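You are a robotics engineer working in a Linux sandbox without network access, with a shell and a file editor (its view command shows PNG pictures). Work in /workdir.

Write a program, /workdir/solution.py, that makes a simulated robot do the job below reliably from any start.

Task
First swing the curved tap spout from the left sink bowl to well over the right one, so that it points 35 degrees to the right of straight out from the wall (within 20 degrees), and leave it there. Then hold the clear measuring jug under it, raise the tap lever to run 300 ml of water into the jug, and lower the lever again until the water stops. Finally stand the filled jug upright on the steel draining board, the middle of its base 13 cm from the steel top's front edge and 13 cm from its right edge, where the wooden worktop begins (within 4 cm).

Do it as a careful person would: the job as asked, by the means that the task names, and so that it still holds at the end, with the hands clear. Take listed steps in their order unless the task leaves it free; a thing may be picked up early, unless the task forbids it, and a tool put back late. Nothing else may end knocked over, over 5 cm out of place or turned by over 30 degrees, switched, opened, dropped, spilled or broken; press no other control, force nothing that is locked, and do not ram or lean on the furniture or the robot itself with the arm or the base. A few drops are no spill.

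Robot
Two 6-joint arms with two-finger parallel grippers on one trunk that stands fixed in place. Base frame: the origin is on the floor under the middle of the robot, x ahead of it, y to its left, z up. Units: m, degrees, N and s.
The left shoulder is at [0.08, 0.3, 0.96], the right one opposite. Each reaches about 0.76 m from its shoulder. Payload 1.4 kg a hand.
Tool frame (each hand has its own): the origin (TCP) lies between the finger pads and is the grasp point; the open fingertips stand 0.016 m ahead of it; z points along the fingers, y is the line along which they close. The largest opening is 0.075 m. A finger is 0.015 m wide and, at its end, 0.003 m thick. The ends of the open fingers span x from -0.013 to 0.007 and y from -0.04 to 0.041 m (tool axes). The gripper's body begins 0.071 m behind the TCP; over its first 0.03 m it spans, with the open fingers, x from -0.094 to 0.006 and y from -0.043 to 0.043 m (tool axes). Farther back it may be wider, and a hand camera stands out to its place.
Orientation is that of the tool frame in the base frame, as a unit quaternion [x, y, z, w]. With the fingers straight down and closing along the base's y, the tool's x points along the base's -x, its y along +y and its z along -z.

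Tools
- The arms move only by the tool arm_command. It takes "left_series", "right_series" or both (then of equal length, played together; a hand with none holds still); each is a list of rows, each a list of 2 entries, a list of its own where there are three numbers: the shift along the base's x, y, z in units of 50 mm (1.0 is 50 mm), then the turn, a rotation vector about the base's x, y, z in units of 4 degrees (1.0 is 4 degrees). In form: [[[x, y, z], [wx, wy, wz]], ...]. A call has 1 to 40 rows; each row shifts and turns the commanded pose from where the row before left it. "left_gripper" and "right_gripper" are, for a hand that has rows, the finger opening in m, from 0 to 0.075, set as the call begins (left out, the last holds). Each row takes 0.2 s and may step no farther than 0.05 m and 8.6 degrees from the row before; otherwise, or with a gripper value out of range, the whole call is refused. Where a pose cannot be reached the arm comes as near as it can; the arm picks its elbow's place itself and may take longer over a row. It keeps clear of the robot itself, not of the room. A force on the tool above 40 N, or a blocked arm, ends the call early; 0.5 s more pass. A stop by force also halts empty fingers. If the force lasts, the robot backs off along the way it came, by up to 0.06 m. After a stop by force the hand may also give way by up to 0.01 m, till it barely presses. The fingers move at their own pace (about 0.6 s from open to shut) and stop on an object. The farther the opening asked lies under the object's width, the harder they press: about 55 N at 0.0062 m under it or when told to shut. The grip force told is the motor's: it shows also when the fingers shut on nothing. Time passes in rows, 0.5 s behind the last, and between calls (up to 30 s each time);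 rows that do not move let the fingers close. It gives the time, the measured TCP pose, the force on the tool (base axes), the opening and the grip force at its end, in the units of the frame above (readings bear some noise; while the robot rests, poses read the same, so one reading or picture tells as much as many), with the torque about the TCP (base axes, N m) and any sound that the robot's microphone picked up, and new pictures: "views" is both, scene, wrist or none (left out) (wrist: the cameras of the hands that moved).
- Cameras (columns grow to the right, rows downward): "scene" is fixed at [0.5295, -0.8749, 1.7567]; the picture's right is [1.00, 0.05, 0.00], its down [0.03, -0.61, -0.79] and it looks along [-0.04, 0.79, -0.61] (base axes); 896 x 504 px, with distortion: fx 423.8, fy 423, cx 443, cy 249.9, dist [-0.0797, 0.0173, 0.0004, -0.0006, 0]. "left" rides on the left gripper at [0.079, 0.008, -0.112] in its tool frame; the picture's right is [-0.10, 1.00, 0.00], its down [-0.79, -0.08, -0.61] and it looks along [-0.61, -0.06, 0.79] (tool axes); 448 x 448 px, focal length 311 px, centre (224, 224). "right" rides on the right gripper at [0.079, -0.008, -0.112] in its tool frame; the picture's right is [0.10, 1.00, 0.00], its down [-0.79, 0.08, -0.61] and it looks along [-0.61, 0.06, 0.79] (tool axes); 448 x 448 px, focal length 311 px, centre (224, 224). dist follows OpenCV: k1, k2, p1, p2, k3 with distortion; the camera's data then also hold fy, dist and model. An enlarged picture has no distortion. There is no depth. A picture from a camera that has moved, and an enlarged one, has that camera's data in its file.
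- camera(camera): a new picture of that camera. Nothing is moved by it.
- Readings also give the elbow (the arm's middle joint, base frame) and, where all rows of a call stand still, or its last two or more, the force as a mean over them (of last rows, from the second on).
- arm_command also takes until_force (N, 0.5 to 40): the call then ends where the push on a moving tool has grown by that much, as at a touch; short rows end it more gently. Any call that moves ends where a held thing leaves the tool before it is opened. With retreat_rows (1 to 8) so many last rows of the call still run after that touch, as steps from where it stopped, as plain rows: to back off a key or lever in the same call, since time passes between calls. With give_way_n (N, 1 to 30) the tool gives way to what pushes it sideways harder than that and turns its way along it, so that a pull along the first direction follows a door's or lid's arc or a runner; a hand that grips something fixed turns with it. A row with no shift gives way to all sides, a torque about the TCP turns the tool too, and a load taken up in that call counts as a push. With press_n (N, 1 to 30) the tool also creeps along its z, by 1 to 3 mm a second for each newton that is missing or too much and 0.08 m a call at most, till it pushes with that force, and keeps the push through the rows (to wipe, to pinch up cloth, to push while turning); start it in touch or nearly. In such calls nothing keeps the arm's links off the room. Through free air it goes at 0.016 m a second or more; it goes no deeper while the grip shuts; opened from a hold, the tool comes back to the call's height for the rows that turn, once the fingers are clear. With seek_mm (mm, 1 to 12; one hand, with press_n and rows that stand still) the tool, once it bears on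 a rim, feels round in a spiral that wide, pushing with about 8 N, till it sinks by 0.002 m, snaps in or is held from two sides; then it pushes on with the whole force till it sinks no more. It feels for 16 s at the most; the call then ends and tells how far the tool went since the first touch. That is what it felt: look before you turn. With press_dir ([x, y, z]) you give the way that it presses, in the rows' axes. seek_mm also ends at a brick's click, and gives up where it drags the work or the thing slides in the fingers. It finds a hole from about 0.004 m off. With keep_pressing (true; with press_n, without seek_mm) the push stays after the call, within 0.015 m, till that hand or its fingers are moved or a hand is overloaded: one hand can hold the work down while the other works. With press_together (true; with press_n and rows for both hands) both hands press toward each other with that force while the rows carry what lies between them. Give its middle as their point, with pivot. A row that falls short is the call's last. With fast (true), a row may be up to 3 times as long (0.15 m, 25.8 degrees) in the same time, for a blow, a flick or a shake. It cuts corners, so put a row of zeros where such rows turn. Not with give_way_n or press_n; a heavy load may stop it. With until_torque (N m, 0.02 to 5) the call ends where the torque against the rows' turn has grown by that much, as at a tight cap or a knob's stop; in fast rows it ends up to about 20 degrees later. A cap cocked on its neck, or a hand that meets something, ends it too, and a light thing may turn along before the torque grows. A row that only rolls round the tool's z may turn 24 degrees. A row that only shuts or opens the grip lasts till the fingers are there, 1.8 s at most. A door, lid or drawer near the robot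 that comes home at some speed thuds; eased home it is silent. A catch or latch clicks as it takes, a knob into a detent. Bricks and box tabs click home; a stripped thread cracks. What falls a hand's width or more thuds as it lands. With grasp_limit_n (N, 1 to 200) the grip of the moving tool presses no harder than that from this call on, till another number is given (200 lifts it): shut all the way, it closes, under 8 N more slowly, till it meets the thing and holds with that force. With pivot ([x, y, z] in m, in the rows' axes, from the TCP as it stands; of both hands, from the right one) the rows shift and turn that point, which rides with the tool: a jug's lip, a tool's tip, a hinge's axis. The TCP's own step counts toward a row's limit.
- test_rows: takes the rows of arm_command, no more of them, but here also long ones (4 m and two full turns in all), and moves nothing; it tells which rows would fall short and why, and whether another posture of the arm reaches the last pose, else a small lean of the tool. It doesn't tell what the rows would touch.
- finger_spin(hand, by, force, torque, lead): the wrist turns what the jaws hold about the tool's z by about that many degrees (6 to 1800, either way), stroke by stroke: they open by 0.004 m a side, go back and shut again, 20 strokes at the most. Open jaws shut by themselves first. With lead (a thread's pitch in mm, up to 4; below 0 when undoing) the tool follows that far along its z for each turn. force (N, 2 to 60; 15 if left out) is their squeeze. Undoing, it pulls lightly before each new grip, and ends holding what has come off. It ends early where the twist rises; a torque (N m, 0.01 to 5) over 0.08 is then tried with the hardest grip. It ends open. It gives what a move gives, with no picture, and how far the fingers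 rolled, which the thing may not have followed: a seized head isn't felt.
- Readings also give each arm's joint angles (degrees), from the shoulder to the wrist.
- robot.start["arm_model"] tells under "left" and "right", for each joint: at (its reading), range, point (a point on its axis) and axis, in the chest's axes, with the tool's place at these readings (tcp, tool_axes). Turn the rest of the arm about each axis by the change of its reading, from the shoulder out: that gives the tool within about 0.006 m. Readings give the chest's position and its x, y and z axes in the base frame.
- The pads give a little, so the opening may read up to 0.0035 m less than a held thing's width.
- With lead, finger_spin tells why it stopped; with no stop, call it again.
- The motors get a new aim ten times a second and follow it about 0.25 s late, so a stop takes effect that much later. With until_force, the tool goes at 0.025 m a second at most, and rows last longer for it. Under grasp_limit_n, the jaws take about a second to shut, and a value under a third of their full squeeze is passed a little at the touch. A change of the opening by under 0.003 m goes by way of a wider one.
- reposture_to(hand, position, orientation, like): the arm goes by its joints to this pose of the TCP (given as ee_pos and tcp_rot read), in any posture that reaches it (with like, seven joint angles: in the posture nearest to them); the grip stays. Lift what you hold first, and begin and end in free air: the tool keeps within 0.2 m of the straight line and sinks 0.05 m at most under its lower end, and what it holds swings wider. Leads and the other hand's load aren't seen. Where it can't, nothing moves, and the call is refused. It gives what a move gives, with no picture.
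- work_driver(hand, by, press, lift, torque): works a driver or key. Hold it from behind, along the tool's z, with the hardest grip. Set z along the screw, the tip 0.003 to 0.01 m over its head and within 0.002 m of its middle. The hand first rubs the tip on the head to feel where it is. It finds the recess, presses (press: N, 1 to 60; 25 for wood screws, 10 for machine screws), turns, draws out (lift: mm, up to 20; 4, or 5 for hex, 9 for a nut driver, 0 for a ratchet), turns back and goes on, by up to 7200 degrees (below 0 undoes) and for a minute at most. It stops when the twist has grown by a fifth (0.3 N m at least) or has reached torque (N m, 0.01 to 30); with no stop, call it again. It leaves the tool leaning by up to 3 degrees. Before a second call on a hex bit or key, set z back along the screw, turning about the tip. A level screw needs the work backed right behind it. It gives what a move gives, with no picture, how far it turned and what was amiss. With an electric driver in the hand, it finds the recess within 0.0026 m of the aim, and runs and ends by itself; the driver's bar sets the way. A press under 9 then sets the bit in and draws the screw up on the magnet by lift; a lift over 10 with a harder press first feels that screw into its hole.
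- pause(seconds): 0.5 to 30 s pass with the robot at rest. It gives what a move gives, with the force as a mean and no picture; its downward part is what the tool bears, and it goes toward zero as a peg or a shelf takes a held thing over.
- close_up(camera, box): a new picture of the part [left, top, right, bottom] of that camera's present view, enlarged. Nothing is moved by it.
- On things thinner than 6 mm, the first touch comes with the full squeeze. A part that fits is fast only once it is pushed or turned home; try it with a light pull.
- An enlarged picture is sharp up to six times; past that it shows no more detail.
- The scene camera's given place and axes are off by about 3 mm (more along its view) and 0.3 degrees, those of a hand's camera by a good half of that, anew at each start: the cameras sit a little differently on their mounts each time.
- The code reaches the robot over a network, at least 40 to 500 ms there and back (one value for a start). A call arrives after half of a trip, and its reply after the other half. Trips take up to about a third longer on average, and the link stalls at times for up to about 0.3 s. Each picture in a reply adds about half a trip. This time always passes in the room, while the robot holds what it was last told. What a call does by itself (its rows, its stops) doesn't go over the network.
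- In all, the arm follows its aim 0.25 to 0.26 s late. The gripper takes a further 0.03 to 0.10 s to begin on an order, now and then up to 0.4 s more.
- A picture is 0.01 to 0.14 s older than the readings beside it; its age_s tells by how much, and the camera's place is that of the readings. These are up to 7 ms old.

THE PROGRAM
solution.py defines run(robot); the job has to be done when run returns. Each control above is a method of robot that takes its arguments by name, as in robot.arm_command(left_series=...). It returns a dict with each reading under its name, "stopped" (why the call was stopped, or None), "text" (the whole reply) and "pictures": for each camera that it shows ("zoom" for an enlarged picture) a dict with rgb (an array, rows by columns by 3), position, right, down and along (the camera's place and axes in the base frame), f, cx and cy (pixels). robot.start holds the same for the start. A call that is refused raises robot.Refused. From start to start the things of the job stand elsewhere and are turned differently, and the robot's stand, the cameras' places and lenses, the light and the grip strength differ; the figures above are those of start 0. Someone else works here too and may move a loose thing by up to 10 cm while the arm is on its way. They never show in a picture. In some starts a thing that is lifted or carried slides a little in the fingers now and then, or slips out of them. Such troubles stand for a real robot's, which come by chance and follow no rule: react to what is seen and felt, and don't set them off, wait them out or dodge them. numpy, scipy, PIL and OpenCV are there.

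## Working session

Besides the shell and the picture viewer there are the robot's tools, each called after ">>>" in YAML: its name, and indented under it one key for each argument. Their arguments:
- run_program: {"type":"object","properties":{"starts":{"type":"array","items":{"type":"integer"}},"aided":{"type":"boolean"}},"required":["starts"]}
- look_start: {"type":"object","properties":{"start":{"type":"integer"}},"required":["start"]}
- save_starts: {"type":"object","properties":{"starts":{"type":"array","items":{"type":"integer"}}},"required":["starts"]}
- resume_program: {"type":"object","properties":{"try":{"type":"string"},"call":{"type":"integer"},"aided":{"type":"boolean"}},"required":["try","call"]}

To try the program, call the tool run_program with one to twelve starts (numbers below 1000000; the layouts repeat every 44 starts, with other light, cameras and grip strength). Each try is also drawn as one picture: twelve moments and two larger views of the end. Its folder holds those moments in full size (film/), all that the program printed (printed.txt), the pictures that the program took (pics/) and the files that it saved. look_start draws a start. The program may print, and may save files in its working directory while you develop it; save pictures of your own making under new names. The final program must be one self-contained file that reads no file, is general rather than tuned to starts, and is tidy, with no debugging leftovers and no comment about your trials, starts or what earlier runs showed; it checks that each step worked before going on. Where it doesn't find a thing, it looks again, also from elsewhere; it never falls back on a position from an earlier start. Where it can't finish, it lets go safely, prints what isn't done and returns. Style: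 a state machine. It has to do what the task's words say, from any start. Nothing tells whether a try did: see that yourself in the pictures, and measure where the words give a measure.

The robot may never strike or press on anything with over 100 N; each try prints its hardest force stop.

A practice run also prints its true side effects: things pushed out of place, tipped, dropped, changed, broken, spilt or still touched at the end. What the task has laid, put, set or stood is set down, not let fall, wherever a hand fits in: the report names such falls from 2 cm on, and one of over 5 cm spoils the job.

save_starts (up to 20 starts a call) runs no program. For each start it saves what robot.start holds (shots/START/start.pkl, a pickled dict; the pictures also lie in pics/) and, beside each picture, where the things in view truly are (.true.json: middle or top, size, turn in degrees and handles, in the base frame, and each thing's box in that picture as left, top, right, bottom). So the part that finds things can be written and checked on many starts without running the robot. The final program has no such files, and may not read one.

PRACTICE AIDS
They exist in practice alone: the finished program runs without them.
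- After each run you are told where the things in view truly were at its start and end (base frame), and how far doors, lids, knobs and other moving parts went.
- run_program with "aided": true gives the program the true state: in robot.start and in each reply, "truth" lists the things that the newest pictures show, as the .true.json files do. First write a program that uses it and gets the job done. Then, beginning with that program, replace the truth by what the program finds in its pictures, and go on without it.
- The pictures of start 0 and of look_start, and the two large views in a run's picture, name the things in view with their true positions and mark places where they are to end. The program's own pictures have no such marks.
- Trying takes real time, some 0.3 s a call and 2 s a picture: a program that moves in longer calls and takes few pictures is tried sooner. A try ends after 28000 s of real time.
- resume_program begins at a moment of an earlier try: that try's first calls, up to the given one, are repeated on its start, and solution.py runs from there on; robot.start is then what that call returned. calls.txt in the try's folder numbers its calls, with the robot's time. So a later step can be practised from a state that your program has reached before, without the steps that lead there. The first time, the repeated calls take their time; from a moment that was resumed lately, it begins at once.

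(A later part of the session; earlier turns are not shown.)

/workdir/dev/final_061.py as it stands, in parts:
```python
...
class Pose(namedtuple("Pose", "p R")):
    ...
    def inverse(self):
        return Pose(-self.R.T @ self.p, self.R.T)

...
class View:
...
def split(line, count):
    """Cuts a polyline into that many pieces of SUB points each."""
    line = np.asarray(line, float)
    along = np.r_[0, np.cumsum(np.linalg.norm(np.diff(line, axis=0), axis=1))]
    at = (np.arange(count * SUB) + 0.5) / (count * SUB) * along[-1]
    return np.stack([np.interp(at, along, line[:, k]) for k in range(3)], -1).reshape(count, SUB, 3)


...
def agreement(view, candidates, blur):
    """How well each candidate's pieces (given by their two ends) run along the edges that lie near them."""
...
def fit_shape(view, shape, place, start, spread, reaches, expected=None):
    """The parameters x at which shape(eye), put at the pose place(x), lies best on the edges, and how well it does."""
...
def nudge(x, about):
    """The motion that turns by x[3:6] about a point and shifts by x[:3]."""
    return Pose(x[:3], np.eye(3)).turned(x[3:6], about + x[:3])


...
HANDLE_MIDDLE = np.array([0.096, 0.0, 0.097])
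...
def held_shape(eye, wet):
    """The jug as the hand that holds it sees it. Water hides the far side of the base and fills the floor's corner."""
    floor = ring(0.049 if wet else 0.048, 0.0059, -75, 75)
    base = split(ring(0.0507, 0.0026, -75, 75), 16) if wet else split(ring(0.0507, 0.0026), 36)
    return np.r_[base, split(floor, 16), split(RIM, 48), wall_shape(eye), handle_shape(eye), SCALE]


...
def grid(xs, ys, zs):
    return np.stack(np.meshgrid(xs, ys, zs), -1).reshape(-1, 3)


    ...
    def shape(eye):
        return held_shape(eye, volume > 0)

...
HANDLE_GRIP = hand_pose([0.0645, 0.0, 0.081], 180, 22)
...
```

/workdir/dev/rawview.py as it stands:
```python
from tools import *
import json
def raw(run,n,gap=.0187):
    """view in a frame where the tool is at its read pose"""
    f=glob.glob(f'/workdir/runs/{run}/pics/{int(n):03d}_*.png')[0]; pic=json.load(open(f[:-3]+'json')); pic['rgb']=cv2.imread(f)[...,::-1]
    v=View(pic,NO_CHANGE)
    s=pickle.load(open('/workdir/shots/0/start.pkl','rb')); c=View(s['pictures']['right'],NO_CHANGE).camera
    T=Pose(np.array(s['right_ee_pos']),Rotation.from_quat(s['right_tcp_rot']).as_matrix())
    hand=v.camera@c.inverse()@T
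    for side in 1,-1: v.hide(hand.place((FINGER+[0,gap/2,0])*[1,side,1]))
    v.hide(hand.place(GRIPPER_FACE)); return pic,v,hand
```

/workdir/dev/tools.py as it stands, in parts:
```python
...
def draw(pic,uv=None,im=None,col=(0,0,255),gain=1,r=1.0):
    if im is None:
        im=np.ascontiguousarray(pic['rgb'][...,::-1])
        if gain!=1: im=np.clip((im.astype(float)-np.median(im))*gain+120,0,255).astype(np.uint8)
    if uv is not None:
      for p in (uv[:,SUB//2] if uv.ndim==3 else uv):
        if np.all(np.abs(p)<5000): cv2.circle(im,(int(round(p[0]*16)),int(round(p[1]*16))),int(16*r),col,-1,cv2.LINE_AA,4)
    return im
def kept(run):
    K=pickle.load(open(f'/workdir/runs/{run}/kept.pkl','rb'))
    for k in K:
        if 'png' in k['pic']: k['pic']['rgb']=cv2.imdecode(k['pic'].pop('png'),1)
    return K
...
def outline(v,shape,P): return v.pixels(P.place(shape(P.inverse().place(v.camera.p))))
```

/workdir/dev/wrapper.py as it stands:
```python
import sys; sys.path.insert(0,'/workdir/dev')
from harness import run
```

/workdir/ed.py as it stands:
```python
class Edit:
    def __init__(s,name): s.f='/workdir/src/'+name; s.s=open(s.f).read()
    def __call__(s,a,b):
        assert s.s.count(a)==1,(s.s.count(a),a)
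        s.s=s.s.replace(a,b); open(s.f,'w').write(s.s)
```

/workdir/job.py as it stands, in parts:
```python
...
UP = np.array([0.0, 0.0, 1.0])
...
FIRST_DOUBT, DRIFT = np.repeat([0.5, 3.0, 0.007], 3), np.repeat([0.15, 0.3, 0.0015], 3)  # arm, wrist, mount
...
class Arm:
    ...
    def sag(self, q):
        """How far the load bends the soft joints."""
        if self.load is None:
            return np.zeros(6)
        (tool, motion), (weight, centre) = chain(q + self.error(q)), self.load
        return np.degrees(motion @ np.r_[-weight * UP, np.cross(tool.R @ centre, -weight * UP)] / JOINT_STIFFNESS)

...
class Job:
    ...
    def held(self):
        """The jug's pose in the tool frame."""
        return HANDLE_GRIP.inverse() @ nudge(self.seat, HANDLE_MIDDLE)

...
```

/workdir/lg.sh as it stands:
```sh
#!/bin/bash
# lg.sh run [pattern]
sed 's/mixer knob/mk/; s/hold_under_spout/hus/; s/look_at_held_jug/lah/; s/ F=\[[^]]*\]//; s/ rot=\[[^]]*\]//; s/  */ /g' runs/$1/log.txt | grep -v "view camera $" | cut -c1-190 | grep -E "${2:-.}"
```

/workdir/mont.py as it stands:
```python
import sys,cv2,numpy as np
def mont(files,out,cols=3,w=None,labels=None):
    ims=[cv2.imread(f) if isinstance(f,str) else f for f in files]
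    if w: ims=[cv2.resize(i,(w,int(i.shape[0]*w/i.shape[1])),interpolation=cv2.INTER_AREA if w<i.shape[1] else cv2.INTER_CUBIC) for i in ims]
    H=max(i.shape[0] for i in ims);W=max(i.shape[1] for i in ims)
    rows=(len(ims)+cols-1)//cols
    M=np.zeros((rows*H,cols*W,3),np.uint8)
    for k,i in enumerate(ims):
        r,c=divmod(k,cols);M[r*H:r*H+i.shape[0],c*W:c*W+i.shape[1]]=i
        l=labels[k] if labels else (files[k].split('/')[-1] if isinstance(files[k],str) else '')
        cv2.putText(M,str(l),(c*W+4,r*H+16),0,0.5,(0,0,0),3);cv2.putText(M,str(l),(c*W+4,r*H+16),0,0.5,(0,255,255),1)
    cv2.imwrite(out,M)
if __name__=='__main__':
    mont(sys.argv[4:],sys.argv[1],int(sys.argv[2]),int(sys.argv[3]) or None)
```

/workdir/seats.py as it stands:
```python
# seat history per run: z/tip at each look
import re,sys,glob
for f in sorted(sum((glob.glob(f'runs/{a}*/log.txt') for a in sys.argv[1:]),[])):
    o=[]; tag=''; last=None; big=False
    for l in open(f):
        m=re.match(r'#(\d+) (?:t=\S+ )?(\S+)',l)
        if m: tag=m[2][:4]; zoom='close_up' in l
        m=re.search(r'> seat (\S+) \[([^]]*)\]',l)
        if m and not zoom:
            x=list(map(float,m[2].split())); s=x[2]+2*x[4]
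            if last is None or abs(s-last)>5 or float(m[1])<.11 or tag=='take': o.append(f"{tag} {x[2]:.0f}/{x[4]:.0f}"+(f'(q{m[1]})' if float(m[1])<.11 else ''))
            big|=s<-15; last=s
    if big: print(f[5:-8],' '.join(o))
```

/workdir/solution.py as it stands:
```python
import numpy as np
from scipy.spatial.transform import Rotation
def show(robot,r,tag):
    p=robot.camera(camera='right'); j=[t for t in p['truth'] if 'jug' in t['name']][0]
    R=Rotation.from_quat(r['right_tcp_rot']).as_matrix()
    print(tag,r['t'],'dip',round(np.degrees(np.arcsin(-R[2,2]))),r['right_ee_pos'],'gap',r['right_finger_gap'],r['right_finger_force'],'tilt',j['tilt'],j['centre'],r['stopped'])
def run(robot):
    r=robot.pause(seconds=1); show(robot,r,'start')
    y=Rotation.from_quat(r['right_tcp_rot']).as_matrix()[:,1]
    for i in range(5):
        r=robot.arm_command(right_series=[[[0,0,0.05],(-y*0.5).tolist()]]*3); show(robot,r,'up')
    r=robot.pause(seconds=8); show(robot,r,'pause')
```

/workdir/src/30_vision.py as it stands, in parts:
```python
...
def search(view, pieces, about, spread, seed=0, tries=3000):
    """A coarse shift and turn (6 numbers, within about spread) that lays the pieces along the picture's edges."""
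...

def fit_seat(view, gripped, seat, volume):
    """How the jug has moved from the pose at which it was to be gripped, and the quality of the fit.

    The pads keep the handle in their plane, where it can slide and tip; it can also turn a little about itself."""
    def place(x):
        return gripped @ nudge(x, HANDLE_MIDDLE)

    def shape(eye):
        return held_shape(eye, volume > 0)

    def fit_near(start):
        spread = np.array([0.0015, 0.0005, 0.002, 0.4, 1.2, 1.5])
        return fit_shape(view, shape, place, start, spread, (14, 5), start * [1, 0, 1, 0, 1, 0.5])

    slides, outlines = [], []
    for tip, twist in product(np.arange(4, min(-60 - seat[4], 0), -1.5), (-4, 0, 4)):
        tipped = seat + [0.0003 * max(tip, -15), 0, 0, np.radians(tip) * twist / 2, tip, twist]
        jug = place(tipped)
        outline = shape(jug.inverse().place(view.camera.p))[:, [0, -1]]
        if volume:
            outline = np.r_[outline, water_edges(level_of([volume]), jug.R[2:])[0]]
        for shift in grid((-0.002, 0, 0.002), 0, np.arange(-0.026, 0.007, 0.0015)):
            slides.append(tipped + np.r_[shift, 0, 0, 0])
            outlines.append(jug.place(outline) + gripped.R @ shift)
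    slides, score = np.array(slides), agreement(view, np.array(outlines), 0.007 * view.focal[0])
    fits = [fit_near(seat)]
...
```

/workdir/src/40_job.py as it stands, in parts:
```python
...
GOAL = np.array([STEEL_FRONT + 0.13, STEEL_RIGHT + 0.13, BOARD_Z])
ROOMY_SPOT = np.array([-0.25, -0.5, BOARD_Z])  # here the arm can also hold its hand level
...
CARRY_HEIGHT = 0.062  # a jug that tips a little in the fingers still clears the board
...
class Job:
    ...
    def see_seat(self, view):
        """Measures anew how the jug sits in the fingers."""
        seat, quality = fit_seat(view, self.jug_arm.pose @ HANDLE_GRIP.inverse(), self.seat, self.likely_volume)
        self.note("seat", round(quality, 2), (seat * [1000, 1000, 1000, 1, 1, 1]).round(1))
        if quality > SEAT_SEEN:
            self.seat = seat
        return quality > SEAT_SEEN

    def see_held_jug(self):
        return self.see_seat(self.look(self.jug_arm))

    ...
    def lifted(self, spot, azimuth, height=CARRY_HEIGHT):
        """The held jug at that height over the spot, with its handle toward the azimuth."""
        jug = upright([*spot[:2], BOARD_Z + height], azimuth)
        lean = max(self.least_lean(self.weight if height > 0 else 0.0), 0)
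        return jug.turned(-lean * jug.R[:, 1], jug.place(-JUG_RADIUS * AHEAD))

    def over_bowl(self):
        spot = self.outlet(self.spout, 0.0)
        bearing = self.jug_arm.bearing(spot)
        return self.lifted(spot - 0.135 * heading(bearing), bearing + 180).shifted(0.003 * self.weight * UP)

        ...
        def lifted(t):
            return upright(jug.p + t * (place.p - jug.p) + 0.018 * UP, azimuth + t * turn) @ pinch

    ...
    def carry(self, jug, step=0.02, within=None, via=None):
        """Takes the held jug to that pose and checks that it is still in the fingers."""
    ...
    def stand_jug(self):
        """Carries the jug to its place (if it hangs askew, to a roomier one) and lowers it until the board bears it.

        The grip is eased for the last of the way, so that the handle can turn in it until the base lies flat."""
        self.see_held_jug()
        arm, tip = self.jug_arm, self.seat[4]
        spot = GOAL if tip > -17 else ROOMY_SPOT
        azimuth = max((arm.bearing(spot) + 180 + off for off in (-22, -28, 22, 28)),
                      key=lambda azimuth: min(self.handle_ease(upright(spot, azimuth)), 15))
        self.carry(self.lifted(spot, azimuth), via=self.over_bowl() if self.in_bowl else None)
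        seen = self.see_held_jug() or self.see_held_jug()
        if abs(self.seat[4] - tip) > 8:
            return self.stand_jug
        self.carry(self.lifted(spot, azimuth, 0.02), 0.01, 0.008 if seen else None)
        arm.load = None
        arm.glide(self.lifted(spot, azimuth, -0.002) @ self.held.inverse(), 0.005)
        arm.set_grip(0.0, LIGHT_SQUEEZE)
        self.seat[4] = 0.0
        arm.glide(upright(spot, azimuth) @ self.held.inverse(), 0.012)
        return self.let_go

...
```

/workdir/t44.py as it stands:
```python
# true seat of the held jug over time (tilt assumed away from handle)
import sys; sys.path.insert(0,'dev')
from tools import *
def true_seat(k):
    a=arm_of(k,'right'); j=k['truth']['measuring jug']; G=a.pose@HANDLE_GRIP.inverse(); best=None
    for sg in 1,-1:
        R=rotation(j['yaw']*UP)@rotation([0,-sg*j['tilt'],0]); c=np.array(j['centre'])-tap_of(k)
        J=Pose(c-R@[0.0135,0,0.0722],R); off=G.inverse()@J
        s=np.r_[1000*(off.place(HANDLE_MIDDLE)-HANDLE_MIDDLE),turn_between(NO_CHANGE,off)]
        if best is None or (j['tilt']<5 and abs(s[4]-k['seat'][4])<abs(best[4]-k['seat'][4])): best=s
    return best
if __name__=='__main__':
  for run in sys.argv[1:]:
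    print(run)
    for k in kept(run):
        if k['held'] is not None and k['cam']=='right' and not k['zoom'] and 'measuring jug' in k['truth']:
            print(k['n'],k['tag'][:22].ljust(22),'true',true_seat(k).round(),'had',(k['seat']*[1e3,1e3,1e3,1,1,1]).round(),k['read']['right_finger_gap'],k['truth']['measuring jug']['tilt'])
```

>>> resume_program:
  try: "062_start289"
  call: 64
  aided: true

```text
start 289: the program ran to its end; ended at 142 s after 14 calls; force stops 0; side effects: jug is still touched; picture: runs/065_start289/film.png
truly, at the start (base frame, m): tap spout middle [0.753, 0.164, 1.173], turned to -45.0 degrees (shut 35.0, open -45.0); measuring jug middle [0.417, -0.443, 0.969], turned -11.0 degrees; steel draining board top [0.515, -0.37, 0.897], turned -90.0 degrees; power button middle [0.331, -0.564, 0.79], slid to -0.0 (shut 0.0, open 0.002)
truly, at the end (base frame, m): tap spout middle [0.748, 0.097, 1.173], turned to 35.9 degrees (shut 35.0, open -45.0); measuring jug middle [0.434, -0.454, 1.052], turned 144.0 degrees; steel draining board top [0.515, -0.37, 0.897], turned -90.0 degrees; tap lever middle [0.79, 0.187, 1.007], turned to 0.0 degrees (shut 0.0, open 32.0); tap mixer knob middle [0.79, 0.193, 0.96], turned to 0.0 degrees (shut 0.0, open 60.0); bottle cap middle [0.863, 0.064, 1.07], turned -43.0 degrees; bottle cap middle [0.895, 0.124, 1.064], turned -52.0 degrees; dish soap bottle middle [0.863, 0.064, 0.987], turned -43.0 degrees
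truly, parts that move: tap spout turns from 35 (shut) to -45 (open) degrees: -45 at the start, -45 to 35.9 on the way, 35.9 at the end; power button slides from 0 (shut) to 2 (open) mm: -0 at the start, -0 to -0 on the way, -0 at the end; tap lever turns from 0 (shut) to 32 (open) degrees: 0 at the start, 0 to 0 on the way, 0 at the end; tap mixer knob turns from 0 (shut) to 60 (open) degrees: 0 at the start, 0 to 0 on the way, 0 at the end
start 126.3 dip 23 [0.3857, -0.4175, 1.0502] gap 0.0198 59.1 tilt 31 [0.411, -0.435, 0.992] None
up 127.6 dip 18 [0.3866, -0.4194, 1.057] gap 0.0198 58.3 tilt 27 [0.415, -0.441, 1.002] None
up 128.9 dip 12 [0.3875, -0.419, 1.0635] gap 0.0198 58.1 tilt 21 [0.42, -0.444, 1.012] None
up 130.2 dip 6 [0.3881, -0.4195, 1.0705] gap 0.0198 58.2 tilt 14 [0.425, -0.448, 1.024] None
up 131.4 dip 0 [0.3897, -0.4214, 1.0791] gap 0.0198 58.0 tilt 8 [0.43, -0.452, 1.038] None
up 132.7 dip -6 [0.3902, -0.4205, 1.0872] gap 0.0198 57.9 tilt 2 [0.434, -0.455, 1.053] None
pause 141.4 dip -6 [0.3903, -0.4208, 1.0865] gap 0.0198 57.9 tilt 2 [0.434, -0.454, 1.052] None
```

```bash
cd /workdir && cp dev/final_061.py solution.py; cat > t78.py <<'E'
import sys; sys.path.insert(0,'dev')
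from rawview import *
import time
S=np.array([1e3,1e3,1e3,1,1,1]); ims=[]
for run,n in [('062_start289',81),('062_start289',85)]+[('064_start289',int(f.split('/')[-1][:3])) for f in sorted(glob.glob('runs/064_start289/pics/*right.png'))[2::2]]:
    pic,v,hand=raw(run,n,.0214); g=hand@HANDLE_GRIP.inverse()
    place=lambda x:g@nudge(x,HANDLE_MIDDLE); shape=lambda e:held_shape(e,False)
    sl=[];ou=[]
    for tip in np.arange(-100,-20,2.):
        t=np.array([0,0,0,0,tip,0]); jug=place(t); o=shape(jug.inverse().place(v.camera.p))[:,[0,-1]]
        for sh in grid(np.arange(-.02,.03,.002),0,np.arange(-.04,.01,.002)):
            sl.append(t+np.r_[sh,0,0,0]); ou.append((jug.place(o)+g.R@sh).astype(np.float32))
    sl=np.array(sl); sc=agreement(v,np.array(ou),2.2); fits=[]
    for _ in range(12):
        st=sl[np.argmax(sc)]; m=sc.max(); sc[(np.abs(sl-st)<[.004,1,.004,9,4,9]).all(1)]=-1
        x,q=fit_shape(v,shape,place,st,np.array([0.0015,0.0005,0.002,0.4,1.2,1.5]),(14,5),st); fits.append((x,q,m))
    fits.sort(key=lambda f:-f[1]); print(run,n)
    for x,q,m in fits[:4]: print('  ',round(q,3),round(m,3),(x*S).round())
    x=fits[0][0]; ims.append(draw(pic,outline(v,shape,place(x)),gain=1))
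cv2.imwrite('v/a.png',np.hstack(ims[:4]))
E
time python3 t78.py; grep -n "def draw" -A14 dev/tools.py
```

```text
062_start289 81
   0.223 0.082 [ -2.  -1. -14.   0. -29.   0.]
   0.219 0.102 [ -2.  -1. -14.   0. -29.   0.]
   0.216 0.097 [ -1.  -1. -14.  -0. -29.   0.]
   0.209 0.097 [ -2.  -2. -13.   0. -29.  -0.]
062_start289 85
   0.276 0.084 [ 10.  -1. -18.   0. -84.  -0.]
   0.263 0.084 [ 15.  -0. -18.   0. -84.   0.]
   0.249 0.083 [ -14.    0.   -5.    0. -100.    0.]
   0.222 0.089 [ 17.  -0. -40.  -0. -61.   1.]
064_start289 92
   0.296 0.084 [ 10.  -0. -17.   0. -84.  -0.]
   0.284 0.08 [ 14.  -0. -18.   0. -84.  -0.]
   0.248 0.086 [ 18.  -0. -40.  -0. -62.   0.]
   0.243 0.09 [ 15.  -1. -22.   0. -80.  -0.]
064_start289 96
   0.327 0.118 [ 10.  -1.  -8.   0. -96.  -1.]
   0.304 0.099 [  4.  -1.  -8.  -0. -97.   0.]
   0.301 0.104 [-13.  -0.  -7.  -0. -96.   0.]
   0.272 0.101 [-20.  -0.  -8.  -0. -96.  -1.]
064_start289 101
   0.298 0.099 [-13.  -0.  -7.  -0. -97.   0.]
   0.291 0.098 [-16.  -0.  -7.  -1. -97.   1.]
   0.182 0.125 [ -9.  -0. -10.  -0. -94.   1.]
   0.169 0.106 [  3.  -0. -10.   0. -93.   0.]
9:def draw(pic,uv=None,im=None,col=(0,0,255),gain=1,r=1.0):
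10-    if im is None:
11-        im=np.ascontiguousarray(pic['rgb'][...,::-1])
12-        if gain!=1: im=np.clip((im.astype(float)-np.median(im))*gain+120,0,255).astype(np.uint8)
13-    if uv is not None:
14-      for p in (uv[:,SUB//2] if uv.ndim==3 else uv):
15-        if np.all(np.abs(p)<5000): cv2.circle(im,(int(round(p[0]*16)),int(round(p[1]*16))),int(16*r),col,-1,cv2.LINE_AA,4)
16-    return im
17-def kept(run):
18-    K=pickle.load(open(f'/workdir/runs/{run}/kept.pkl','rb'))
19-    for k in K:
20-        if 'png' in k['pic']: k['pic']['rgb']=cv2.imdecode(k['pic'].pop('png'),1)
21-    return K
22-def arm_of(k,side=None):
23-    side=side or k['cam']; a=Arm(Fake(k),side,np.zeros(3)); a.mount,a.offsets=k['arms'][side]; return a
real	0m10.420s
user	0m9.916s
sys	0m0.316s
```

View /workdir/v/a.png

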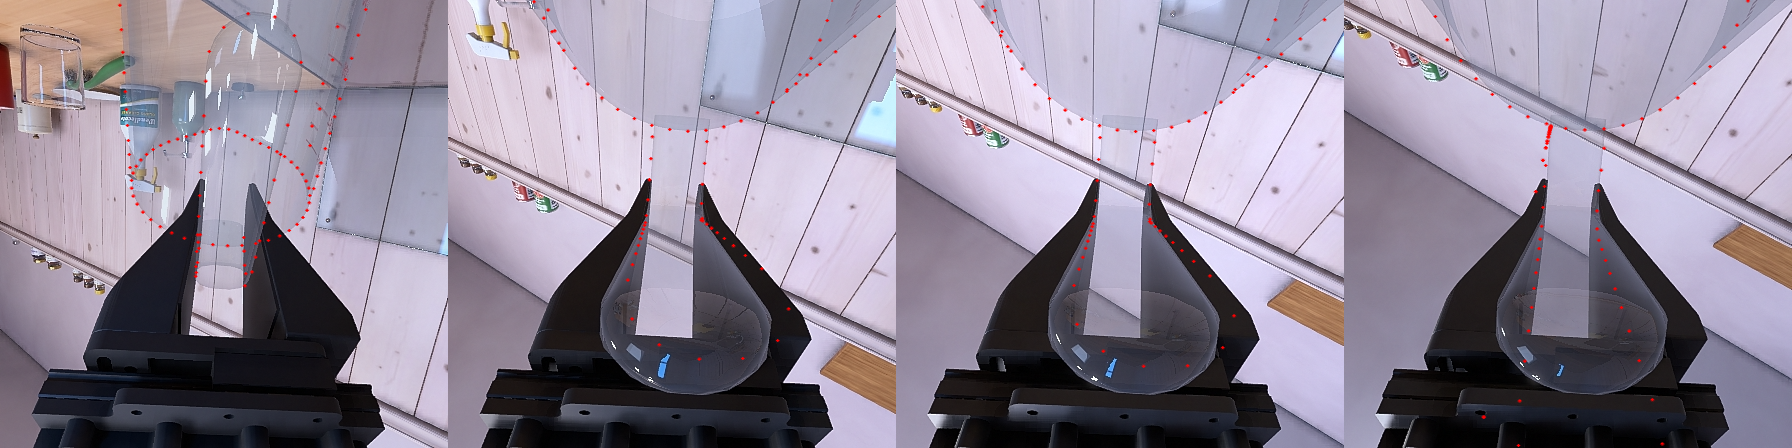

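```bash
cd /workdir && cat > t79.py <<'E'
import sys; sys.path.insert(0,'dev')
from tools import *
from t44 import true_seat
import os
for f in sorted(glob.glob('runs/0[456]*/kept.pkl')):
    run=f.split('/')[1]; K=pickle.load(open(f,'rb')); o=[]; big=False; last=None
    for k in K:
        if k.get('held') is not None and k['cam']=='right' and not k['zoom'] and 'measuring jug' in k['truth']:
            try: s=true_seat(k)
            except Exception as e: continue
            if last is None or abs(s[4]-last)>6: o.append(f"{k['tag'][:4]} {s[0]:.0f}/{s[2]:.0f}/{s[4]:.0f} g{1000*k['read']['right_finger_gap']:.1f}")
            last=s[4]; big|=s[4]<-20
    if big: print(run,'F',k['read']['right_finger_force'],' | '.join(o))
E
python3 t79.py
```

```text
055_start252 F 0.1 take -1/3/-0 g18.1 | hold -10/-9/-40 g19.9 | stan -12/-10/-33 g20.1 | take -3/1/-0 g18.0
055_start256 F 0.0 take -6/-0/-0 g18.1 | hold -6/-11/-35 g20.0 | take -7/1/-0 g18.1
056_start256 F 0.0 take -9/1/-0 g18.2 | hold -10/-9/-24 g19.4 | take -8/-3/-0 g18.2 | hold -10/-5/-39 g19.6 | stan -8/-4/-46 g20.0 | take -8/2/-0 g18.0 | leav -10/-1/-12 g18.7
057_start11 F 0.0 take -6/0/-0 g18.3 | take -9/-2/-16 g18.6 | take -7/-2/-0 g18.4 | hold -10/-11/-34 g19.9 | take -5/2/-0 g17.9
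057_start14 F 0.1 take -3/3/0 g18.1 | grip -10/1/-21 g18.7 | take -4/3/-0 g18.3
057_start3 F 0.1 take -4/2/-0 g18.1 | leav -8/2/-15 g18.7 | stan -9/1/-28 g19.3 | take -7/-0/-0 g18.4
057_start5 F 0.1 take -8/-1/-0 g18.4 | stan -10/-3/-20 g19.1 | stan -8/-2/-26 g19.5 | take -7/1/-0 g18.1
057_start7 F 0.1 take -3/3/0 g18.4 | fill -12/3/-22 g19.0 | take -10/1/-0 g18.3
057_start8 F 0.2 take -11/-1/0 g18.5 | stan -14/-1/-22 g19.4 | take -10/2/-0 g18.3
060_start218 F 0.2 take -7/-1/-0 g17.9 | hold -8/-11/-23 g19.3 | take -6/-1/-0 g18.2
```

```bash
cd /workdir && cat > t80.py <<'E'
import sys; sys.path.insert(0,'dev')
from tools import *
from t44 import true_seat
D=[]
for f in sorted(glob.glob('runs/0[3456]*/kept.pkl')):
    run=f.split('/')[1]
    try: K=pickle.load(open(f,'rb'))
    except Exception: continue
    g0=None
    for k in K:
        if k.get('held') is None or k.get('seat') is None: g0=None; continue
        if k['cam']=='right' and not k['zoom'] and 'measuring jug' in k['truth']:
            try: s=true_seat(k)
            except Exception as e: continue
            g=1000*k['read']['right_finger_gap']
            if g0 is None: g0=g
            if g>12: D.append((s[4],g-g0,g0,g,s[2],k['read']['right_finger_force'],run,k['n']))
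A=np.array([d[:6] for d in D]); print(len(A),'g0',np.percentile(A[:,2],[0,5,50,95,100]),'F',np.percentile(A[:,5],[0,5,50,95,100]))
for a,b in pairwise([10,-3,-8,-13,-18,-25,-32,-40,-50,-100]):
    m=(A[:,0]<=a)&(A[:,0]>b)
    if m.any(): print(a,b,m.sum(),'dg',np.percentile(A[m,1],[0,5,50,95,100]).round(1),'g',np.percentile(A[m,3],[0,50,100]).round(1))
for d in D:
    if d[1]>0.4-0.06*d[0] or d[1]<-0.5-0.03*d[0]: print(np.round(d[:6],1),d[6:])
E
python3 t80.py | head -60
```

```text
1213 g0 [17.9 17.9 18.3 18.6 18.9] F [49.1 50.  55.3 59.9 60.7]
10 -3 871 dg [-0.3 -0.1  0.   0.5  2.8] g [17.8 18.4 21.6]
-3 -8 154 dg [-0.2  0.   0.3  0.7  1. ] g [17.9 18.6 19.4]
-8 -13 71 dg [0.  0.  0.8 1.7 1.7] g [18.3 19.  20.2]
-13 -18 59 dg [0.1 0.2 0.7 1.3 1.3] g [18.5 18.9 19.6]
-18 -25 34 dg [0.6 0.6 0.9 1.5 2.8] g [18.7 19.  21.6]
-25 -32 7 dg [1.  1.  1.4 1.9 2.1] g [19.1 19.5 20.5]
-32 -40 10 dg [1.4 1.4 1.7 2.  2. ] g [19.6 19.9 20.1]
-40 -50 7 dg [1.8 1.8 1.8 2.  2. ] g [19.9 20.  20.1]
[ 0.   0.6 18.  18.6  0.2 55.3] ('030_start14', 48)
[-1.1  0.6 17.9 18.5 -7.8 58.8] ('031_start23', 86)
[  0.8   0.6  17.9  18.5 -11.7  57.7] ('031_start23', 90)
[-1.8  0.7 17.9 18.6 -8.6 58. ] ('031_start23', 94)
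[-2.3  0.7 17.9 18.6 -9.1 58.6] ('031_start23', 101)
[-2.5  0.7 17.9 18.6 -7.1 58.2] ('031_start23', 106)
[-1.9  0.7 17.9 18.6  1.3 58.4] ('031_start23', 108)
[ -9.2   1.1  18.1  19.2 -13.7  52.1] ('035_start12', 43)
[ -9.1   1.1  18.1  19.2 -13.   52.1] ('035_start12', 44)
[ -9.1   1.1  18.1  19.2 -12.8  52.6] ('035_start12', 46)
[ 0.1  0.4 18.2 18.6 -5.7 51.8] ('035_start12', 83)
[-25.5   2.1  18.4  20.5 -10.8  54.2] ('035_start29', 39)
[-0.2  0.5 18.2 18.7 -0.7 53.5] ('035_start29', 79)
[ 1.   0.6 18.2 18.8 -5.7 56.2] ('035_start30', 55)
[ 0.3  0.6 18.2 18.8 -5.  56.2] ('035_start30', 62)
[ 0.5  0.6 18.2 18.8 -5.  56.3] ('035_start30', 65)
[ 1.2  0.6 18.2 18.8 -2.2 56.4] ('035_start30', 67)
[-1.   0.5 18.2 18.7 -0.8 56.9] ('035_start32', 107)
[ -6.    1.   18.4  19.4 -14.9  54.9] ('035_start33', 52)
[ -5.9   1.   18.4  19.4 -13.5  54.9] ('035_start33', 53)
[-19.4   1.6  18.4  20.  -19.9  55.1] ('035_start33', 55)
[ 0.5  0.5 18.1 18.6 -2.8 56.5] ('036_start10', 75)
[ 0.3  0.6 18.1 18.7 -3.3 55.9] ('036_start10', 79)
[ 0.7  0.6 18.1 18.7 -3.7 56.2] ('036_start10', 83)
[ 0.3  0.6 18.1 18.7 -3.2 55.7] ('036_start10', 90)
[ 0.3  0.6 18.1 18.7 -4.1 56. ] ('036_start10', 93)
[-1.7  0.6 18.1 18.7 -1.4 56. ] ('036_start10', 95)
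[ 0.   0.4 18.2 18.6 -1.3 54.8] ('036_start2', 52)
[ 0.2  0.4 18.2 18.6 -1.1 55.2] ('036_start2', 56)
[ 0.1  0.4 18.2 18.6  3.  55.5] ('036_start2', 68)
[ 0.1  0.4 18.4 18.8 -6.7 56.9] ('036_start3', 82)
[-1.6  0.5 18.3 18.8  0.6 56.4] ('036_start4', 71)
[-1.2  0.5 18.3 18.8 -0.9 55.7] ('036_start4', 78)
[-1.   0.5 18.3 18.8 -1.4 55.3] ('036_start4', 81)
[-1.6  0.5 18.3 18.8  0.7 56.1] ('036_start4', 83)
[-0.7  0.6 18.1 18.7 -0.3 50.8] ('037_start37', 83)
[-1.3  0.6 18.1 18.7  0.2 50.2] ('037_start37', 90)
[-1.2  0.6 18.1 18.7  0.1 50.4] ('037_start37', 93)
[-0.4  0.6 18.1 18.7 -0.6 50.9] ('037_start37', 95)
[ 0.1  0.5 18.3 18.8 -1.8 51.7] ('040_start56', 85)
[ 3.1  0.4 17.9 18.3 -5.2 55.1] ('044_start46', 32)
[ 1.7  0.6 17.9 18.5 -3.9 55.1] ('044_start46', 35)
[-0.1  0.5 17.9 18.4 -0.3 55. ] ('044_start46', 50)
[-0.4  0.6 17.9 18.5 -1.  55. ] ('044_start46', 54)
[-0.3  0.6 17.9 18.5 -0.6 54.6] ('044_start46', 58)
[ 0.1  0.6 17.9 18.5 -1.3 55.2] ('044_start46', 65)
[-0.8  0.6 17.9 18.5  0.  54.9] ('044_start46', 68)
[-0.7  0.6 17.9 18.5  2.1 55. ] ('044_start46', 70)
[-10.6   1.7  18.5  20.2 -19.8  49.8] ('044_start49', 110)
[-10.5   1.7  18.5  20.2 -20.   50. ] ('044_start49', 113)
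[-10.5   1.7  18.5  20.2 -20.   50. ] ('044_start49', 115)
```

```bash
cd /workdir && sed -i 's/^    if d\[1\]>0.4.*/    if d[3]>20.3: print(np.round(d[:6],1),d[6:])/' t80.py && python3 t80.py | tail -n +10; grep -h "gap=0.02[01]" runs/0*/log.txt -c | sort | uniq -c | head; grep -l "r at=.*gap=0.021" runs/0*/log.txt
```

```text
[-25.5   2.1  18.4  20.5 -10.8  54.2] ('035_start29', 39)
[  3.5   2.8  18.8  21.6 -40.7  56. ] ('049_start51', 33)
[ -2.4   2.8  18.8  21.6 -31.5  56. ] ('049_start51', 34)
[-18.8   2.8  18.8  21.6 -10.7  56. ] ('049_start51', 37)
    154 0
      1 1
      4 2
      2 3
      2 5
      1 7
      1 8
      1 9
runs/013_start6/log.txt
runs/049_start51/log.txt
runs/056_start256/log.txt
```

```bash
cd /workdir && cp -r src dev/src_061 && python3 - <<'E'
from ed import Edit
rep=Edit('30_vision.py')
rep('''def fit_seat(view, gripped, seat, volume):''','''def fit_seat(view, gripped, seat, volume, most_tip):''')
rep('''    for tip, twist in product(np.arange(4, min(-60 - seat[4], 0), -1.5), (-4, 0, 4)):
        tipped = seat + [0.0003 * max(tip, -15), 0, 0, np.radians(tip) * twist / 2, tip, twist]
''','''    for tip, twist in product(np.arange(4, min(-most_tip - seat[4], 0), -1.5), (-4, 0, 4)):
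        along = np.interp(tip, [-60, -35, -15, 0], [0.012, -0.0045, -0.0045, 0])
        tipped = seat + [along, 0, 0, np.radians(tip) * twist / 2, tip, twist]
''')
E
python3 seats.py 055 056 057 060; grep -h "> seat" runs/05[567]*/log.txt runs/060*/log.txt runs/035*/log.txt | python3 -c "
import sys,re,numpy as np
X=[]
for l in sys.stdin:
    m=re.search(r'> seat (\S+) \[([^]]*)\]',l); x=list(map(float,m[2].split()))
    if float(m[1])>.14: X.append(x)
X=np.array(X)
for a in range(0,-60,-8):
    m=(X[:,4]<=a+4)&(X[:,4]>a-4)
    if m.any(): print(a,m.sum(),np.percentile(X[m,0],[0,50,100]),np.percentile(X[m,2],[0,50,100]))
"
```

```text
055_start252 take -1/1 hold -3/-19(q0.07) stan -28/-16(q0.07) stan -26/-4(q0.06) hold -6/4(q0.08) stan -5/3(q0.09) stan -2/-19(q0.07) take -4/2 hold -4/-1
055_start256 take -4/1 hold -1/3(q0.06) stan -14/-19(q0.08) stan -10/-8(q0.06) take -2/2
055_start49 take -4/1 hold -6/-2 stan -6/-6
056_start228 take -5/1 stan -5/-9
056_start254 take -4/1 hold -17/-11 take -4/2 fill -5/-6
056_start256 take -2/1 hold -12/-22 take -6/1 hold -6/-37 stan -7/-45 take -2/1 leav -2/-11
057_start11 take -5/1 hold -4/-14 take -5/1 hold -5/-34 take 1/1
057_start14 take -2/1 fill -0/-20 stan -2/-23 take -0/1 take -0/1 hold -1/-3
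057_start18 take -4/1 stan -4/-14
057_start2 take -2/2 fill -2/-15 take -1/2 take -1/2
057_start3 take -2/1 leav -1/-14 stan 2/-28 take -2/1
057_start5 take -4/1 stan -1/-19 stan -5/-26 take -1/1
057_start7 take -0/2 fill 1/-20 take -3/1 take -3/1
057_start8 take -3/1 stan -3/-20 take -1/1
060_start218 take -2/1 hold -11/-22 take -3/1 stan -4/-2
060_start262 take -8/1 hold -10/-1
0 449 [-12.2  -6.1  -1. ] [-9.9 -4.   1.7]
-8 37 [-12.7  -7.2  -4.7] [-16.9  -1.7   1.2]
-16 22 [-14.7   -9.25  -2.7 ] [-21.3   -2.55  -0.3 ]
-24 15 [-10.1  -9.4  -2.8] [-16.   -5.2   1.2]
-32 4 [-13.4 -11.5  -8.6] [-4.8 -1.8  1.7]
-40 3 [-11.  -10.3 -10.3] [-6.1 -5.9 -5.4]
-48 3 [-8.5 -7.5 -7.3] [-7.9 -7.8 -6.9]
```

```bash
cd /workdir && python3 - <<'E'
from ed import Edit
rep=Edit('30_vision.py')
rep('''        along = np.interp(tip, [-60, -35, -15, 0], [0.012, -0.0045, -0.0045, 0])
        tipped = seat + [along, 0, 0, np.radians(tip) * twist / 2, tip, twist]
''','''        depths = np.interp([seat[4], seat[4] + tip], [-85, -40, -15, 0], [0.008, -0.0045, -0.0045, 0])
        tipped = seat + [depths[1] - depths[0], 0, 0, np.radians(tip) * twist / 2, tip, twist]
''')
rep=Edit('40_job.py')
rep('''        """Measures anew how the jug sits in the fingers."""
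        seat, quality = fit_seat(view, self.jug_arm.pose @ HANDLE_GRIP.inverse(), self.seat, self.likely_volume)
''','''        """Measures anew how the jug sits in the fingers. They stand wider once the handle has swung off their pads."""
        gripped, most_tip = self.jug_arm.pose @ HANDLE_GRIP.inverse(), 88 if self.jug_arm.gap > 0.0205 else 60
        seat, quality = fit_seat(view, gripped, self.seat, self.likely_volume, most_tip)
''')
rep('''        self.carry(self.lifted(spot, azimuth), via=self.over_bowl() if self.in_bowl else None)
        seen = self.see_held_jug() or self.see_held_jug()
''','''        height = CARRY_HEIGHT if self.in_bowl or not askew else 0.025
        self.carry(self.lifted(spot, azimuth, height), via=self.over_bowl() if self.in_bowl else None)
        seen = self.see_held_jug() or self.see_held_jug()
''')
rep('''        arm, tip = self.jug_arm, self.seat[4]
        spot = GOAL if tip > -17 else ROOMY_SPOT
''','''        arm, tip, askew = self.jug_arm, self.seat[4], self.seat[4] < -17
        spot = ROOMY_SPOT if askew else GOAL
''')
rep('''        self.seat[4] = 0.0
''','''        self.seat[[0, 4]] = min(self.seat[0], -0.0045), 0.0
''')
E
python3 build.py; cat > t81.py <<'E'
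import sys; sys.path.insert(0,'dev')
from rawview import *
S=np.array([1e3,1e3,1e3,1,1,1])
for prev in [-2,-1,-14,0,-29,0],[-10,0,-6,0,-37,0],[-9,0,-11,0,-22,0],[-4.5,0,-3,0,0,0],[10,0,-18,0,-84,0]:
  print('prev',prev)
  for run,n in [('062_start289',85)]+[(r,int(f.split('/')[-1][:3])) for r in ('064_start289',) for f in sorted(glob.glob(f'runs/{r}/pics/*right.png'))[1:6]]:
    pic,v,hand=raw(run,n,.0214); g=hand@HANDLE_GRIP.inverse()
    x,q=fit_seat(v,g,np.array(prev)/S,0,88); print('  ',n,round(q,2),(x*S).round())
E
time python3 t81.py
```

```text
prev [-2, -1, -14, 0, -29, 0]
   85 0.29 [  7.  -1. -18.   0. -84.   1.]
   90 0.31 [  7.  -1. -18.  -0. -83.   0.]
   92 0.29 [  9.  -0. -17.   1. -85.  -0.]
   94 0.27 [  7.  -1. -18.  -0. -84.   0.]
   96 0.27 [ 11.  -0. -17.   0. -84.  -0.]
   98 0.3 [ 10.  -1. -18.  -0. -83.  -0.]
prev [-10, 0, -6, 0, -37, 0]
   85 0.29 [  5.  -0. -18.   0. -84.   1.]
   90 0.29 [  5.  -0. -18.   0. -84.   1.]
   92 0.3 [  4.  -0. -17.   0. -84.   1.]
   94 0.25 [  5.  -0. -18.  -0. -84.   1.]
   96 0.28 [  2.  -0. -17.   0. -85.   1.]
   98 0.3 [  4.  -1. -17.   0. -84.   1.]
prev [-9, 0, -11, 0, -22, 0]
   85 0.28 [  5.  -0. -18.  -0. -84.   1.]
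   90 0.3 [  6.  -1. -18.  -0. -84.   1.]
   92 0.3 [  5.  -0. -18.   0. -84.   1.]
   94 0.24 [  5.  -0. -18.   0. -84.   1.]
   96 0.27 [  6.  -0. -18.  -0. -84.   1.]
   98 0.3 [  5.  -0. -18.   0. -84.   1.]
prev [-4.5, 0, -3, 0, 0, 0]
   85 0.29 [  5.  -1. -18.   0. -84.   1.]
   90 0.3 [  5.  -0. -18.   0. -84.   1.]
   92 0.31 [  6.  -1. -18.  -0. -84.   1.]
   94 0.25 [  2.  -0. -17.   0. -85.   1.]
   96 0.29 [  6.  -0. -18.   0. -84.   0.]
   98 0.29 [  6.  -1. -18.   0. -84.   1.]
prev [10, 0, -18, 0, -84, 0]
   85 0.28 [  7.  -1. -18.  -0. -84.   0.]
   90 0.3 [  7.  -1. -18.   0. -84.   1.]
   92 0.31 [  6.  -1. -18.  -0. -84.   0.]
   94 0.27 [  9.  -0. -17.   1. -85.  -0.]
   96 0.28 [ 10.  -1. -18.  -0. -84.  -0.]
   98 0.3 [  6.  -1. -18.  -0. -84.   0.]
real	0m30.911s
user	0m29.985s
sys	0m0.812s
```

```bash
cd /workdir && cp dev/wrapper.py solution.py
```

```text
(no output)
```

>>> run_program:
  starts: [289,256,252,218]
  aided: true

```text
start 289: the program ran to its end; ended at 281 s after 131 calls; force stops 0; side effects: none; picture: runs/066_start289/film.png
truly, at the start (base frame, m): tap spout middle [0.753, 0.164, 1.173], turned to -45.0 degrees (shut 35.0, open -45.0); measuring jug middle [0.417, -0.443, 0.969], turned -11.0 degrees; steel draining board top [0.515, -0.37, 0.897], turned -90.0 degrees; power button middle [0.331, -0.564, 0.79], slid to -0.0 (shut 0.0, open 0.002)
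truly, at the end (base frame, m): tap spout middle [0.748, 0.098, 1.173], turned to 35.1 degrees (shut 35.0, open -45.0); measuring jug middle [0.42, -0.413, 0.969], turned 141.0 degrees; steel draining board top [0.515, -0.37, 0.897], turned -90.0 degrees
truly, parts that move: tap spout turns from 35 (shut) to -45 (open) degrees: -45 at the start, -45 to 35.1 on the way, 35.1 at the end; power button slides from 0 (shut) to 2 (open) mm: -0 at the start, -0 to -0 on the way, -0 at the end; tap lever turns from 0 (shut) to 32 (open) degrees: 0 at the start, 0 to 19 on the way, -0 at the end; tap mixer knob turns from 0 (shut) to 60 (open) degrees: 0 at the start, -1.6 to 0.1 on the way, -1.6 at the end
Done. Water seen in the jug: 297 ml.

start 256: the program ran to its end; ended at 269 s after 110 calls; force stops 0; side effects: none; picture: runs/066_start256/film.png
truly, at the start (base frame, m): tap spout middle [0.753, 0.214, 1.173], turned to -45.0 degrees (shut 35.0, open -45.0); measuring jug middle [0.584, -0.427, 0.971], turned 33.0 degrees; steel draining board top [0.515, -0.32, 0.897], turned -90.0 degrees; power button middle [0.331, -0.514, 0.79], slid to -0.0 (shut 0.0, open 0.002)
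truly, at the end (base frame, m): tap spout middle [0.747, 0.149, 1.173], turned to 33.9 degrees (shut 35.0, open -45.0); measuring jug middle [0.423, -0.364, 0.969], turned 148.0 degrees; steel draining board top [0.515, -0.32, 0.897], turned -90.0 degrees
truly, parts that move: tap spout turns from 35 (shut) to -45 (open) degrees: -45 at the start, -45 to 33.9 on the way, 33.9 at the end; power button slides from 0 (shut) to 2 (open) mm: -0 at the start, -0 to -0 on the way, -0 at the end; tap lever turns from 0 (shut) to 32 (open) degrees: 0 at the start, 0 to 18.9 on the way, -0 at the end; tap mixer knob turns from 0 (shut) to 60 (open) degrees: 0 at the start, -1.2 to 0 on the way, -1.1 at the end
Done. Water seen in the jug: 307 ml.

start 252: the program ran to its end; ended at 272 s after 107 calls; force stops 0; side effects: none; picture: runs/066_start252/film.png
truly, at the start (base frame, m): tap spout middle [0.753, 0.114, 1.173], turned to -45.0 degrees (shut 35.0, open -45.0); measuring jug middle [0.539, -0.405, 0.969], turned -69.0 degrees; steel draining board top [0.515, -0.42, 0.897], turned -90.0 degrees; power button middle [0.331, -0.614, 0.79], slid to -0.0 (shut 0.0, open 0.002)
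truly, at the end (base frame, m): tap spout middle [0.746, 0.05, 1.173], turned to 31.8 degrees (shut 35.0, open -45.0); measuring jug middle [0.423, -0.461, 0.969], turned 133.0 degrees; steel draining board top [0.515, -0.42, 0.897], turned -90.0 degrees
truly, parts that move: tap spout turns from 35 (shut) to -45 (open) degrees: -45 at the start, -45 to 31.8 on the way, 31.8 at the end; power button slides from 0 (shut) to 2 (open) mm: -0 at the start, -0 to -0 on the way, -0 at the end; tap lever turns from 0 (shut) to 32 (open) degrees: 0 at the start, 0 to 18.4 on the way, -0 at the end; tap mixer knob turns from 0 (shut) to 60 (open) degrees: 0 at the start, -1.7 to 0 on the way, -1.4 at the end
Done. Water seen in the jug: 297 ml.

start 218: the program ran to its end; ended at 247 s after 108 calls; force stops 0; side effects: none; picture: runs/066_start218/film.png
truly, at the start (base frame, m): tap spout middle [0.753, 0.114, 1.173], turned to -45.0 degrees (shut 35.0, open -45.0); measuring jug middle [0.446, -0.357, 0.969], turned 17.0 degrees; steel draining board top [0.515, -0.42, 0.897], turned -90.0 degrees; power button middle [0.331, -0.614, 0.79], slid to -0.0 (shut 0.0, open 0.002); tap mixer knob middle [0.79, 0.143, 0.96], turned to 0.0 degrees (shut 0.0, open 60.0); wire drying rack middle [0.675, 0.603, 0.907], turned -90.0 degrees; tap lever middle [0.79, 0.137, 1.007], turned to 0.0 degrees (shut 0.0, open 32.0); left sink door middle [0.344, 0.366, 0.503], turned to 0.0 degrees (shut 0.0, open 105.0)
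truly, at the end (base frame, m): tap spout middle [0.746, 0.051, 1.173], turned to 31.0 degrees (shut 35.0, open -45.0); measuring jug middle [0.421, -0.455, 0.969], turned 134.0 degrees; steel draining board top [0.515, -0.42, 0.897], turned -90.0 degrees
truly, parts that move: tap spout turns from 35 (shut) to -45 (open) degrees: -45 at the start, -45 to 31 on the way, 31 at the end; power button slides from 0 (shut) to 2 (open) mm: -0 at the start, -0 to -0 on the way, -0 at the end; tap mixer knob turns from 0 (shut) to 60 (open) degrees: 0 at the start, -2.5 to 0 on the way, -0.6 at the end; tap lever turns from 0 (shut) to 32 (open) degrees: 0 at the start, 0 to 17.7 on the way, -0 at the end; left sink door turns from 0 (shut) to 105 (open) degrees: 0 at the start, 0 to 0 on the way, 0 at the end
Done. Water seen in the jug: 301 ml.
```

```bash
cd /workdir && python3 seats.py 066; python3 t44.py 066_start289; ./lg.sh 066_start289 'stand_jug|let_go' | cut -c1-210 | head -24
```

```text
066_start218 take -4/1 stan -5/-8
066_start252 take -6/1 hold -6/-2 stan -5/-11
066_start289 take -4/1 hold -8/-32 take -6/1
066_start289
55 take_jug/see_held_jug/ true [-6.  2. -0.  0. -0.  1.] had [-4.  0. -1.  0. -0.  0.] 0.0181 0
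57 hold_under_spout/see_h true [ -8.   0.  -6.   1. -33.   0.] had [-2. -0. -4. -0.  1.  1.] 0.0196 33
58 stand_jug/see_held_jug true [ -7.   1.  -6.   1. -33.   0.] had [ -6.  -0.  -8.   1. -32.   0.] 0.0196 33
60 stand_jug/see_held_jug true [ -7.   3.  -4.   1. -33.   0.] had [ -5.  -0.  -8.   0. -32.   0.] 0.0197 10
81 take_jug/see_held_jug/ true [-1.  0. -4.  0.  1.  0.] had [-4.  0. -3.  0. -0.  0.] 0.0182 1
83 hold_under_spout/see_h true [-2. -1. -4. -1. -1.  0.] had [-2. -0. -6. -0.  1.  0.] 0.0182 2
85 hold_under_spout/see_h true [-2. -3. -9. -0.  2. -0.] had [-3.  0. -6. -0.  1.  0.] 0.0182 1
88 hold_under_spout/see_h true [-1. -4. -8. -1.  2.  0.] had [-3. -1. -6. -0.  1. -0.] 0.0182 1
101 fill/see_water/view    true [-2. -3. -3. -1. -0.  0.] had [-3. -0. -7. -1.  2.  0.] 0.0182 2
105 fill/see_water/view    true [-2. -2. -4. -1. -0.  0.] had [-2. -0. -6. -0.  1.  0.] 0.0183 4
109 fill/see_water/view    true [-2. -2. -4. -1. -1.  0.] had [-2. -0. -6. -0.  1.  0.] 0.0187 6
116 leave_lever/see_water/ true [-2. -2. -5. -1. -0.  0.] had [-2. -0. -7. -0.  1.  0.] 0.0187 6
119 stand_jug/see_held_jug true [-2. -2. -5. -1. -0.  0.] had [-2. -0. -6. -0.  1.  0.] 0.0187 6
121 stand_jug/see_held_jug true [-4.  1. -2. -0. -0.  1.] had [-3. -0. -6. -0.  0.  0.] 0.0187 10
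#58 stand_jug/see_held_jug/look/view camera TRUE jug [-0.34 -0.512] yaw 141.0 tilt 33 foot 0.884 spout 35.1 lever 0.0 mk 0.0
#59 t=123.8 stand_jug/carry/glide r at=[-0.294 -0.473 1.047] err=[ -2 0 -13] dq=[ 0.2 0.2 2.9 -0.3] gap=0.0197 
#60 stand_jug/see_held_jug/look/view camera TRUE jug [-0.241 -0.509] yaw 149.0 tilt 10 foot 0.923 spout 35.1 lever 0.0 mk 0.0
#61 t=126.0 stand_jug/carry/glide r at=[-0.294 -0.474 1.045] err=[ -3 -1 -11] dq=[-0. 0.1 3. -0.3] gap=0.0197 
#62 t=129.1 stand_jug/glide r at=[-0.294 -0.473 1.018] err=[0 1 2] dq=[-0.3 -0.1 0.3 -0.1] gap=0.0197 
#63 t=130.3 stand_jug/set_grip r at=[-0.294 -0.474 1.018] err=[0 0 2] dq=[-0.3 -0.1 0.3 -0. ] gap=0.0201 
#64 t=136.1 stand_jug/glide r at=[-0.307 -0.464 0.99 ] err=[2 0 4] dq=[-0.1 0.3 -1.7 -0.4] gap=0.0201 
#65 t=137.7 let_go/set_grip r at=[-0.308 -0.463 0.987] err=[1 1 2] dq=[-0.1 -0. -0.3 0.1] gap=0.0749 
#66 t=143.2 let_go/glide r at=[-0.351 -0.439 1.062] err=[-2 1 0] dq=[-0.9 1.1 -0.9 -0.1] gap=0.0749 
#119 stand_jug/see_held_jug/look/view camera TRUE jug [-0.129 -0.099] yaw -151.0 tilt 6 foot 0.877 spout 35.1 lever -0.0 mk -1.6
#120 t=255.6 stand_jug/carry/sweep r at=[-0.391 -0.514 1.067] err=[-10 6 -32] dq=[1.7 1. 4.9 1.9] gap=0.0187 
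#121 stand_jug/see_held_jug/look/view camera TRUE jug [-0.341 -0.556] yaw 141.0 tilt 10 foot 0.959 spout 35.1 lever -0.0 mk -1.6
#122 t=259.3 stand_jug/carry/glide r at=[-0.394 -0.515 1.024] err=[-15 6 -32] dq=[1.2 1.2 5.4 2. ] gap=0.0187 
#123 t=265.8 stand_jug/glide r at=[-0.407 -0.505 0.981] err=[ 0 0 -1] dq=[ 0.2 -0.3 0.7 0.5] gap=0.0187 
#124 t=267.0 stand_jug/set_grip r at=[-0.408 -0.505 0.98 ] err=[-1 0 -2] dq=[ 0.1 -0.1 0.6 0.4] gap=0.0191 
#125 t=268.0 stand_jug/glide r at=[-0.41 -0.504 0.977] err=[-2 0 -7] dq=[ 0.7 -0.1 1.2 0.9] gap=0.0191 
#126 t=270.0 let_go/set_grip r at=[-0.41 -0.504 0.976] err=[-2 0 -8] dq=[ 0.7 -0.1 1.3 1.1] gap=0.0751 
#127 t=275.3 let_go/glide r at=[-0.451 -0.47 1.061] err=[ 0 0 -1] dq=[-0.2 0.7 -0.7 -0.4] gap=0.0751 
```

```bash
cd /workdir && cat > dev/resume289.py <<'E'
# practice only: goes on from a resumed moment with the arms' calibration of another run on the same start
from harness import *
import harness
class Resumed(Job):
    def place_hands(s):
        k=[k for k in pickle.load(open('/workdir/runs/066_start289/kept.pkl','rb')) if k['n']==58][0]
        for a in s.tap_arm,s.jug_arm: a.mount,a.offsets=k['arms'][a.side]; a.doubt=np.diag((3*DRIFT)**2)
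        s.spout=35.; s.seat=np.array([-.002,-.001,-.014,0,-29.,0]); a=s.jug_arm; s.jug=k['jug']
        a.load=s.weight,s.held.place(0.05*UP); a.told=a.read_joints-a.sag(a.read_joints)*.5
        return s.stand_jug
def run(robot): harness.run(robot,Resumed)
E
sed 's/from harness/from resume289/' dev/wrapper.py > solution.py
```

```text
(no output)
```

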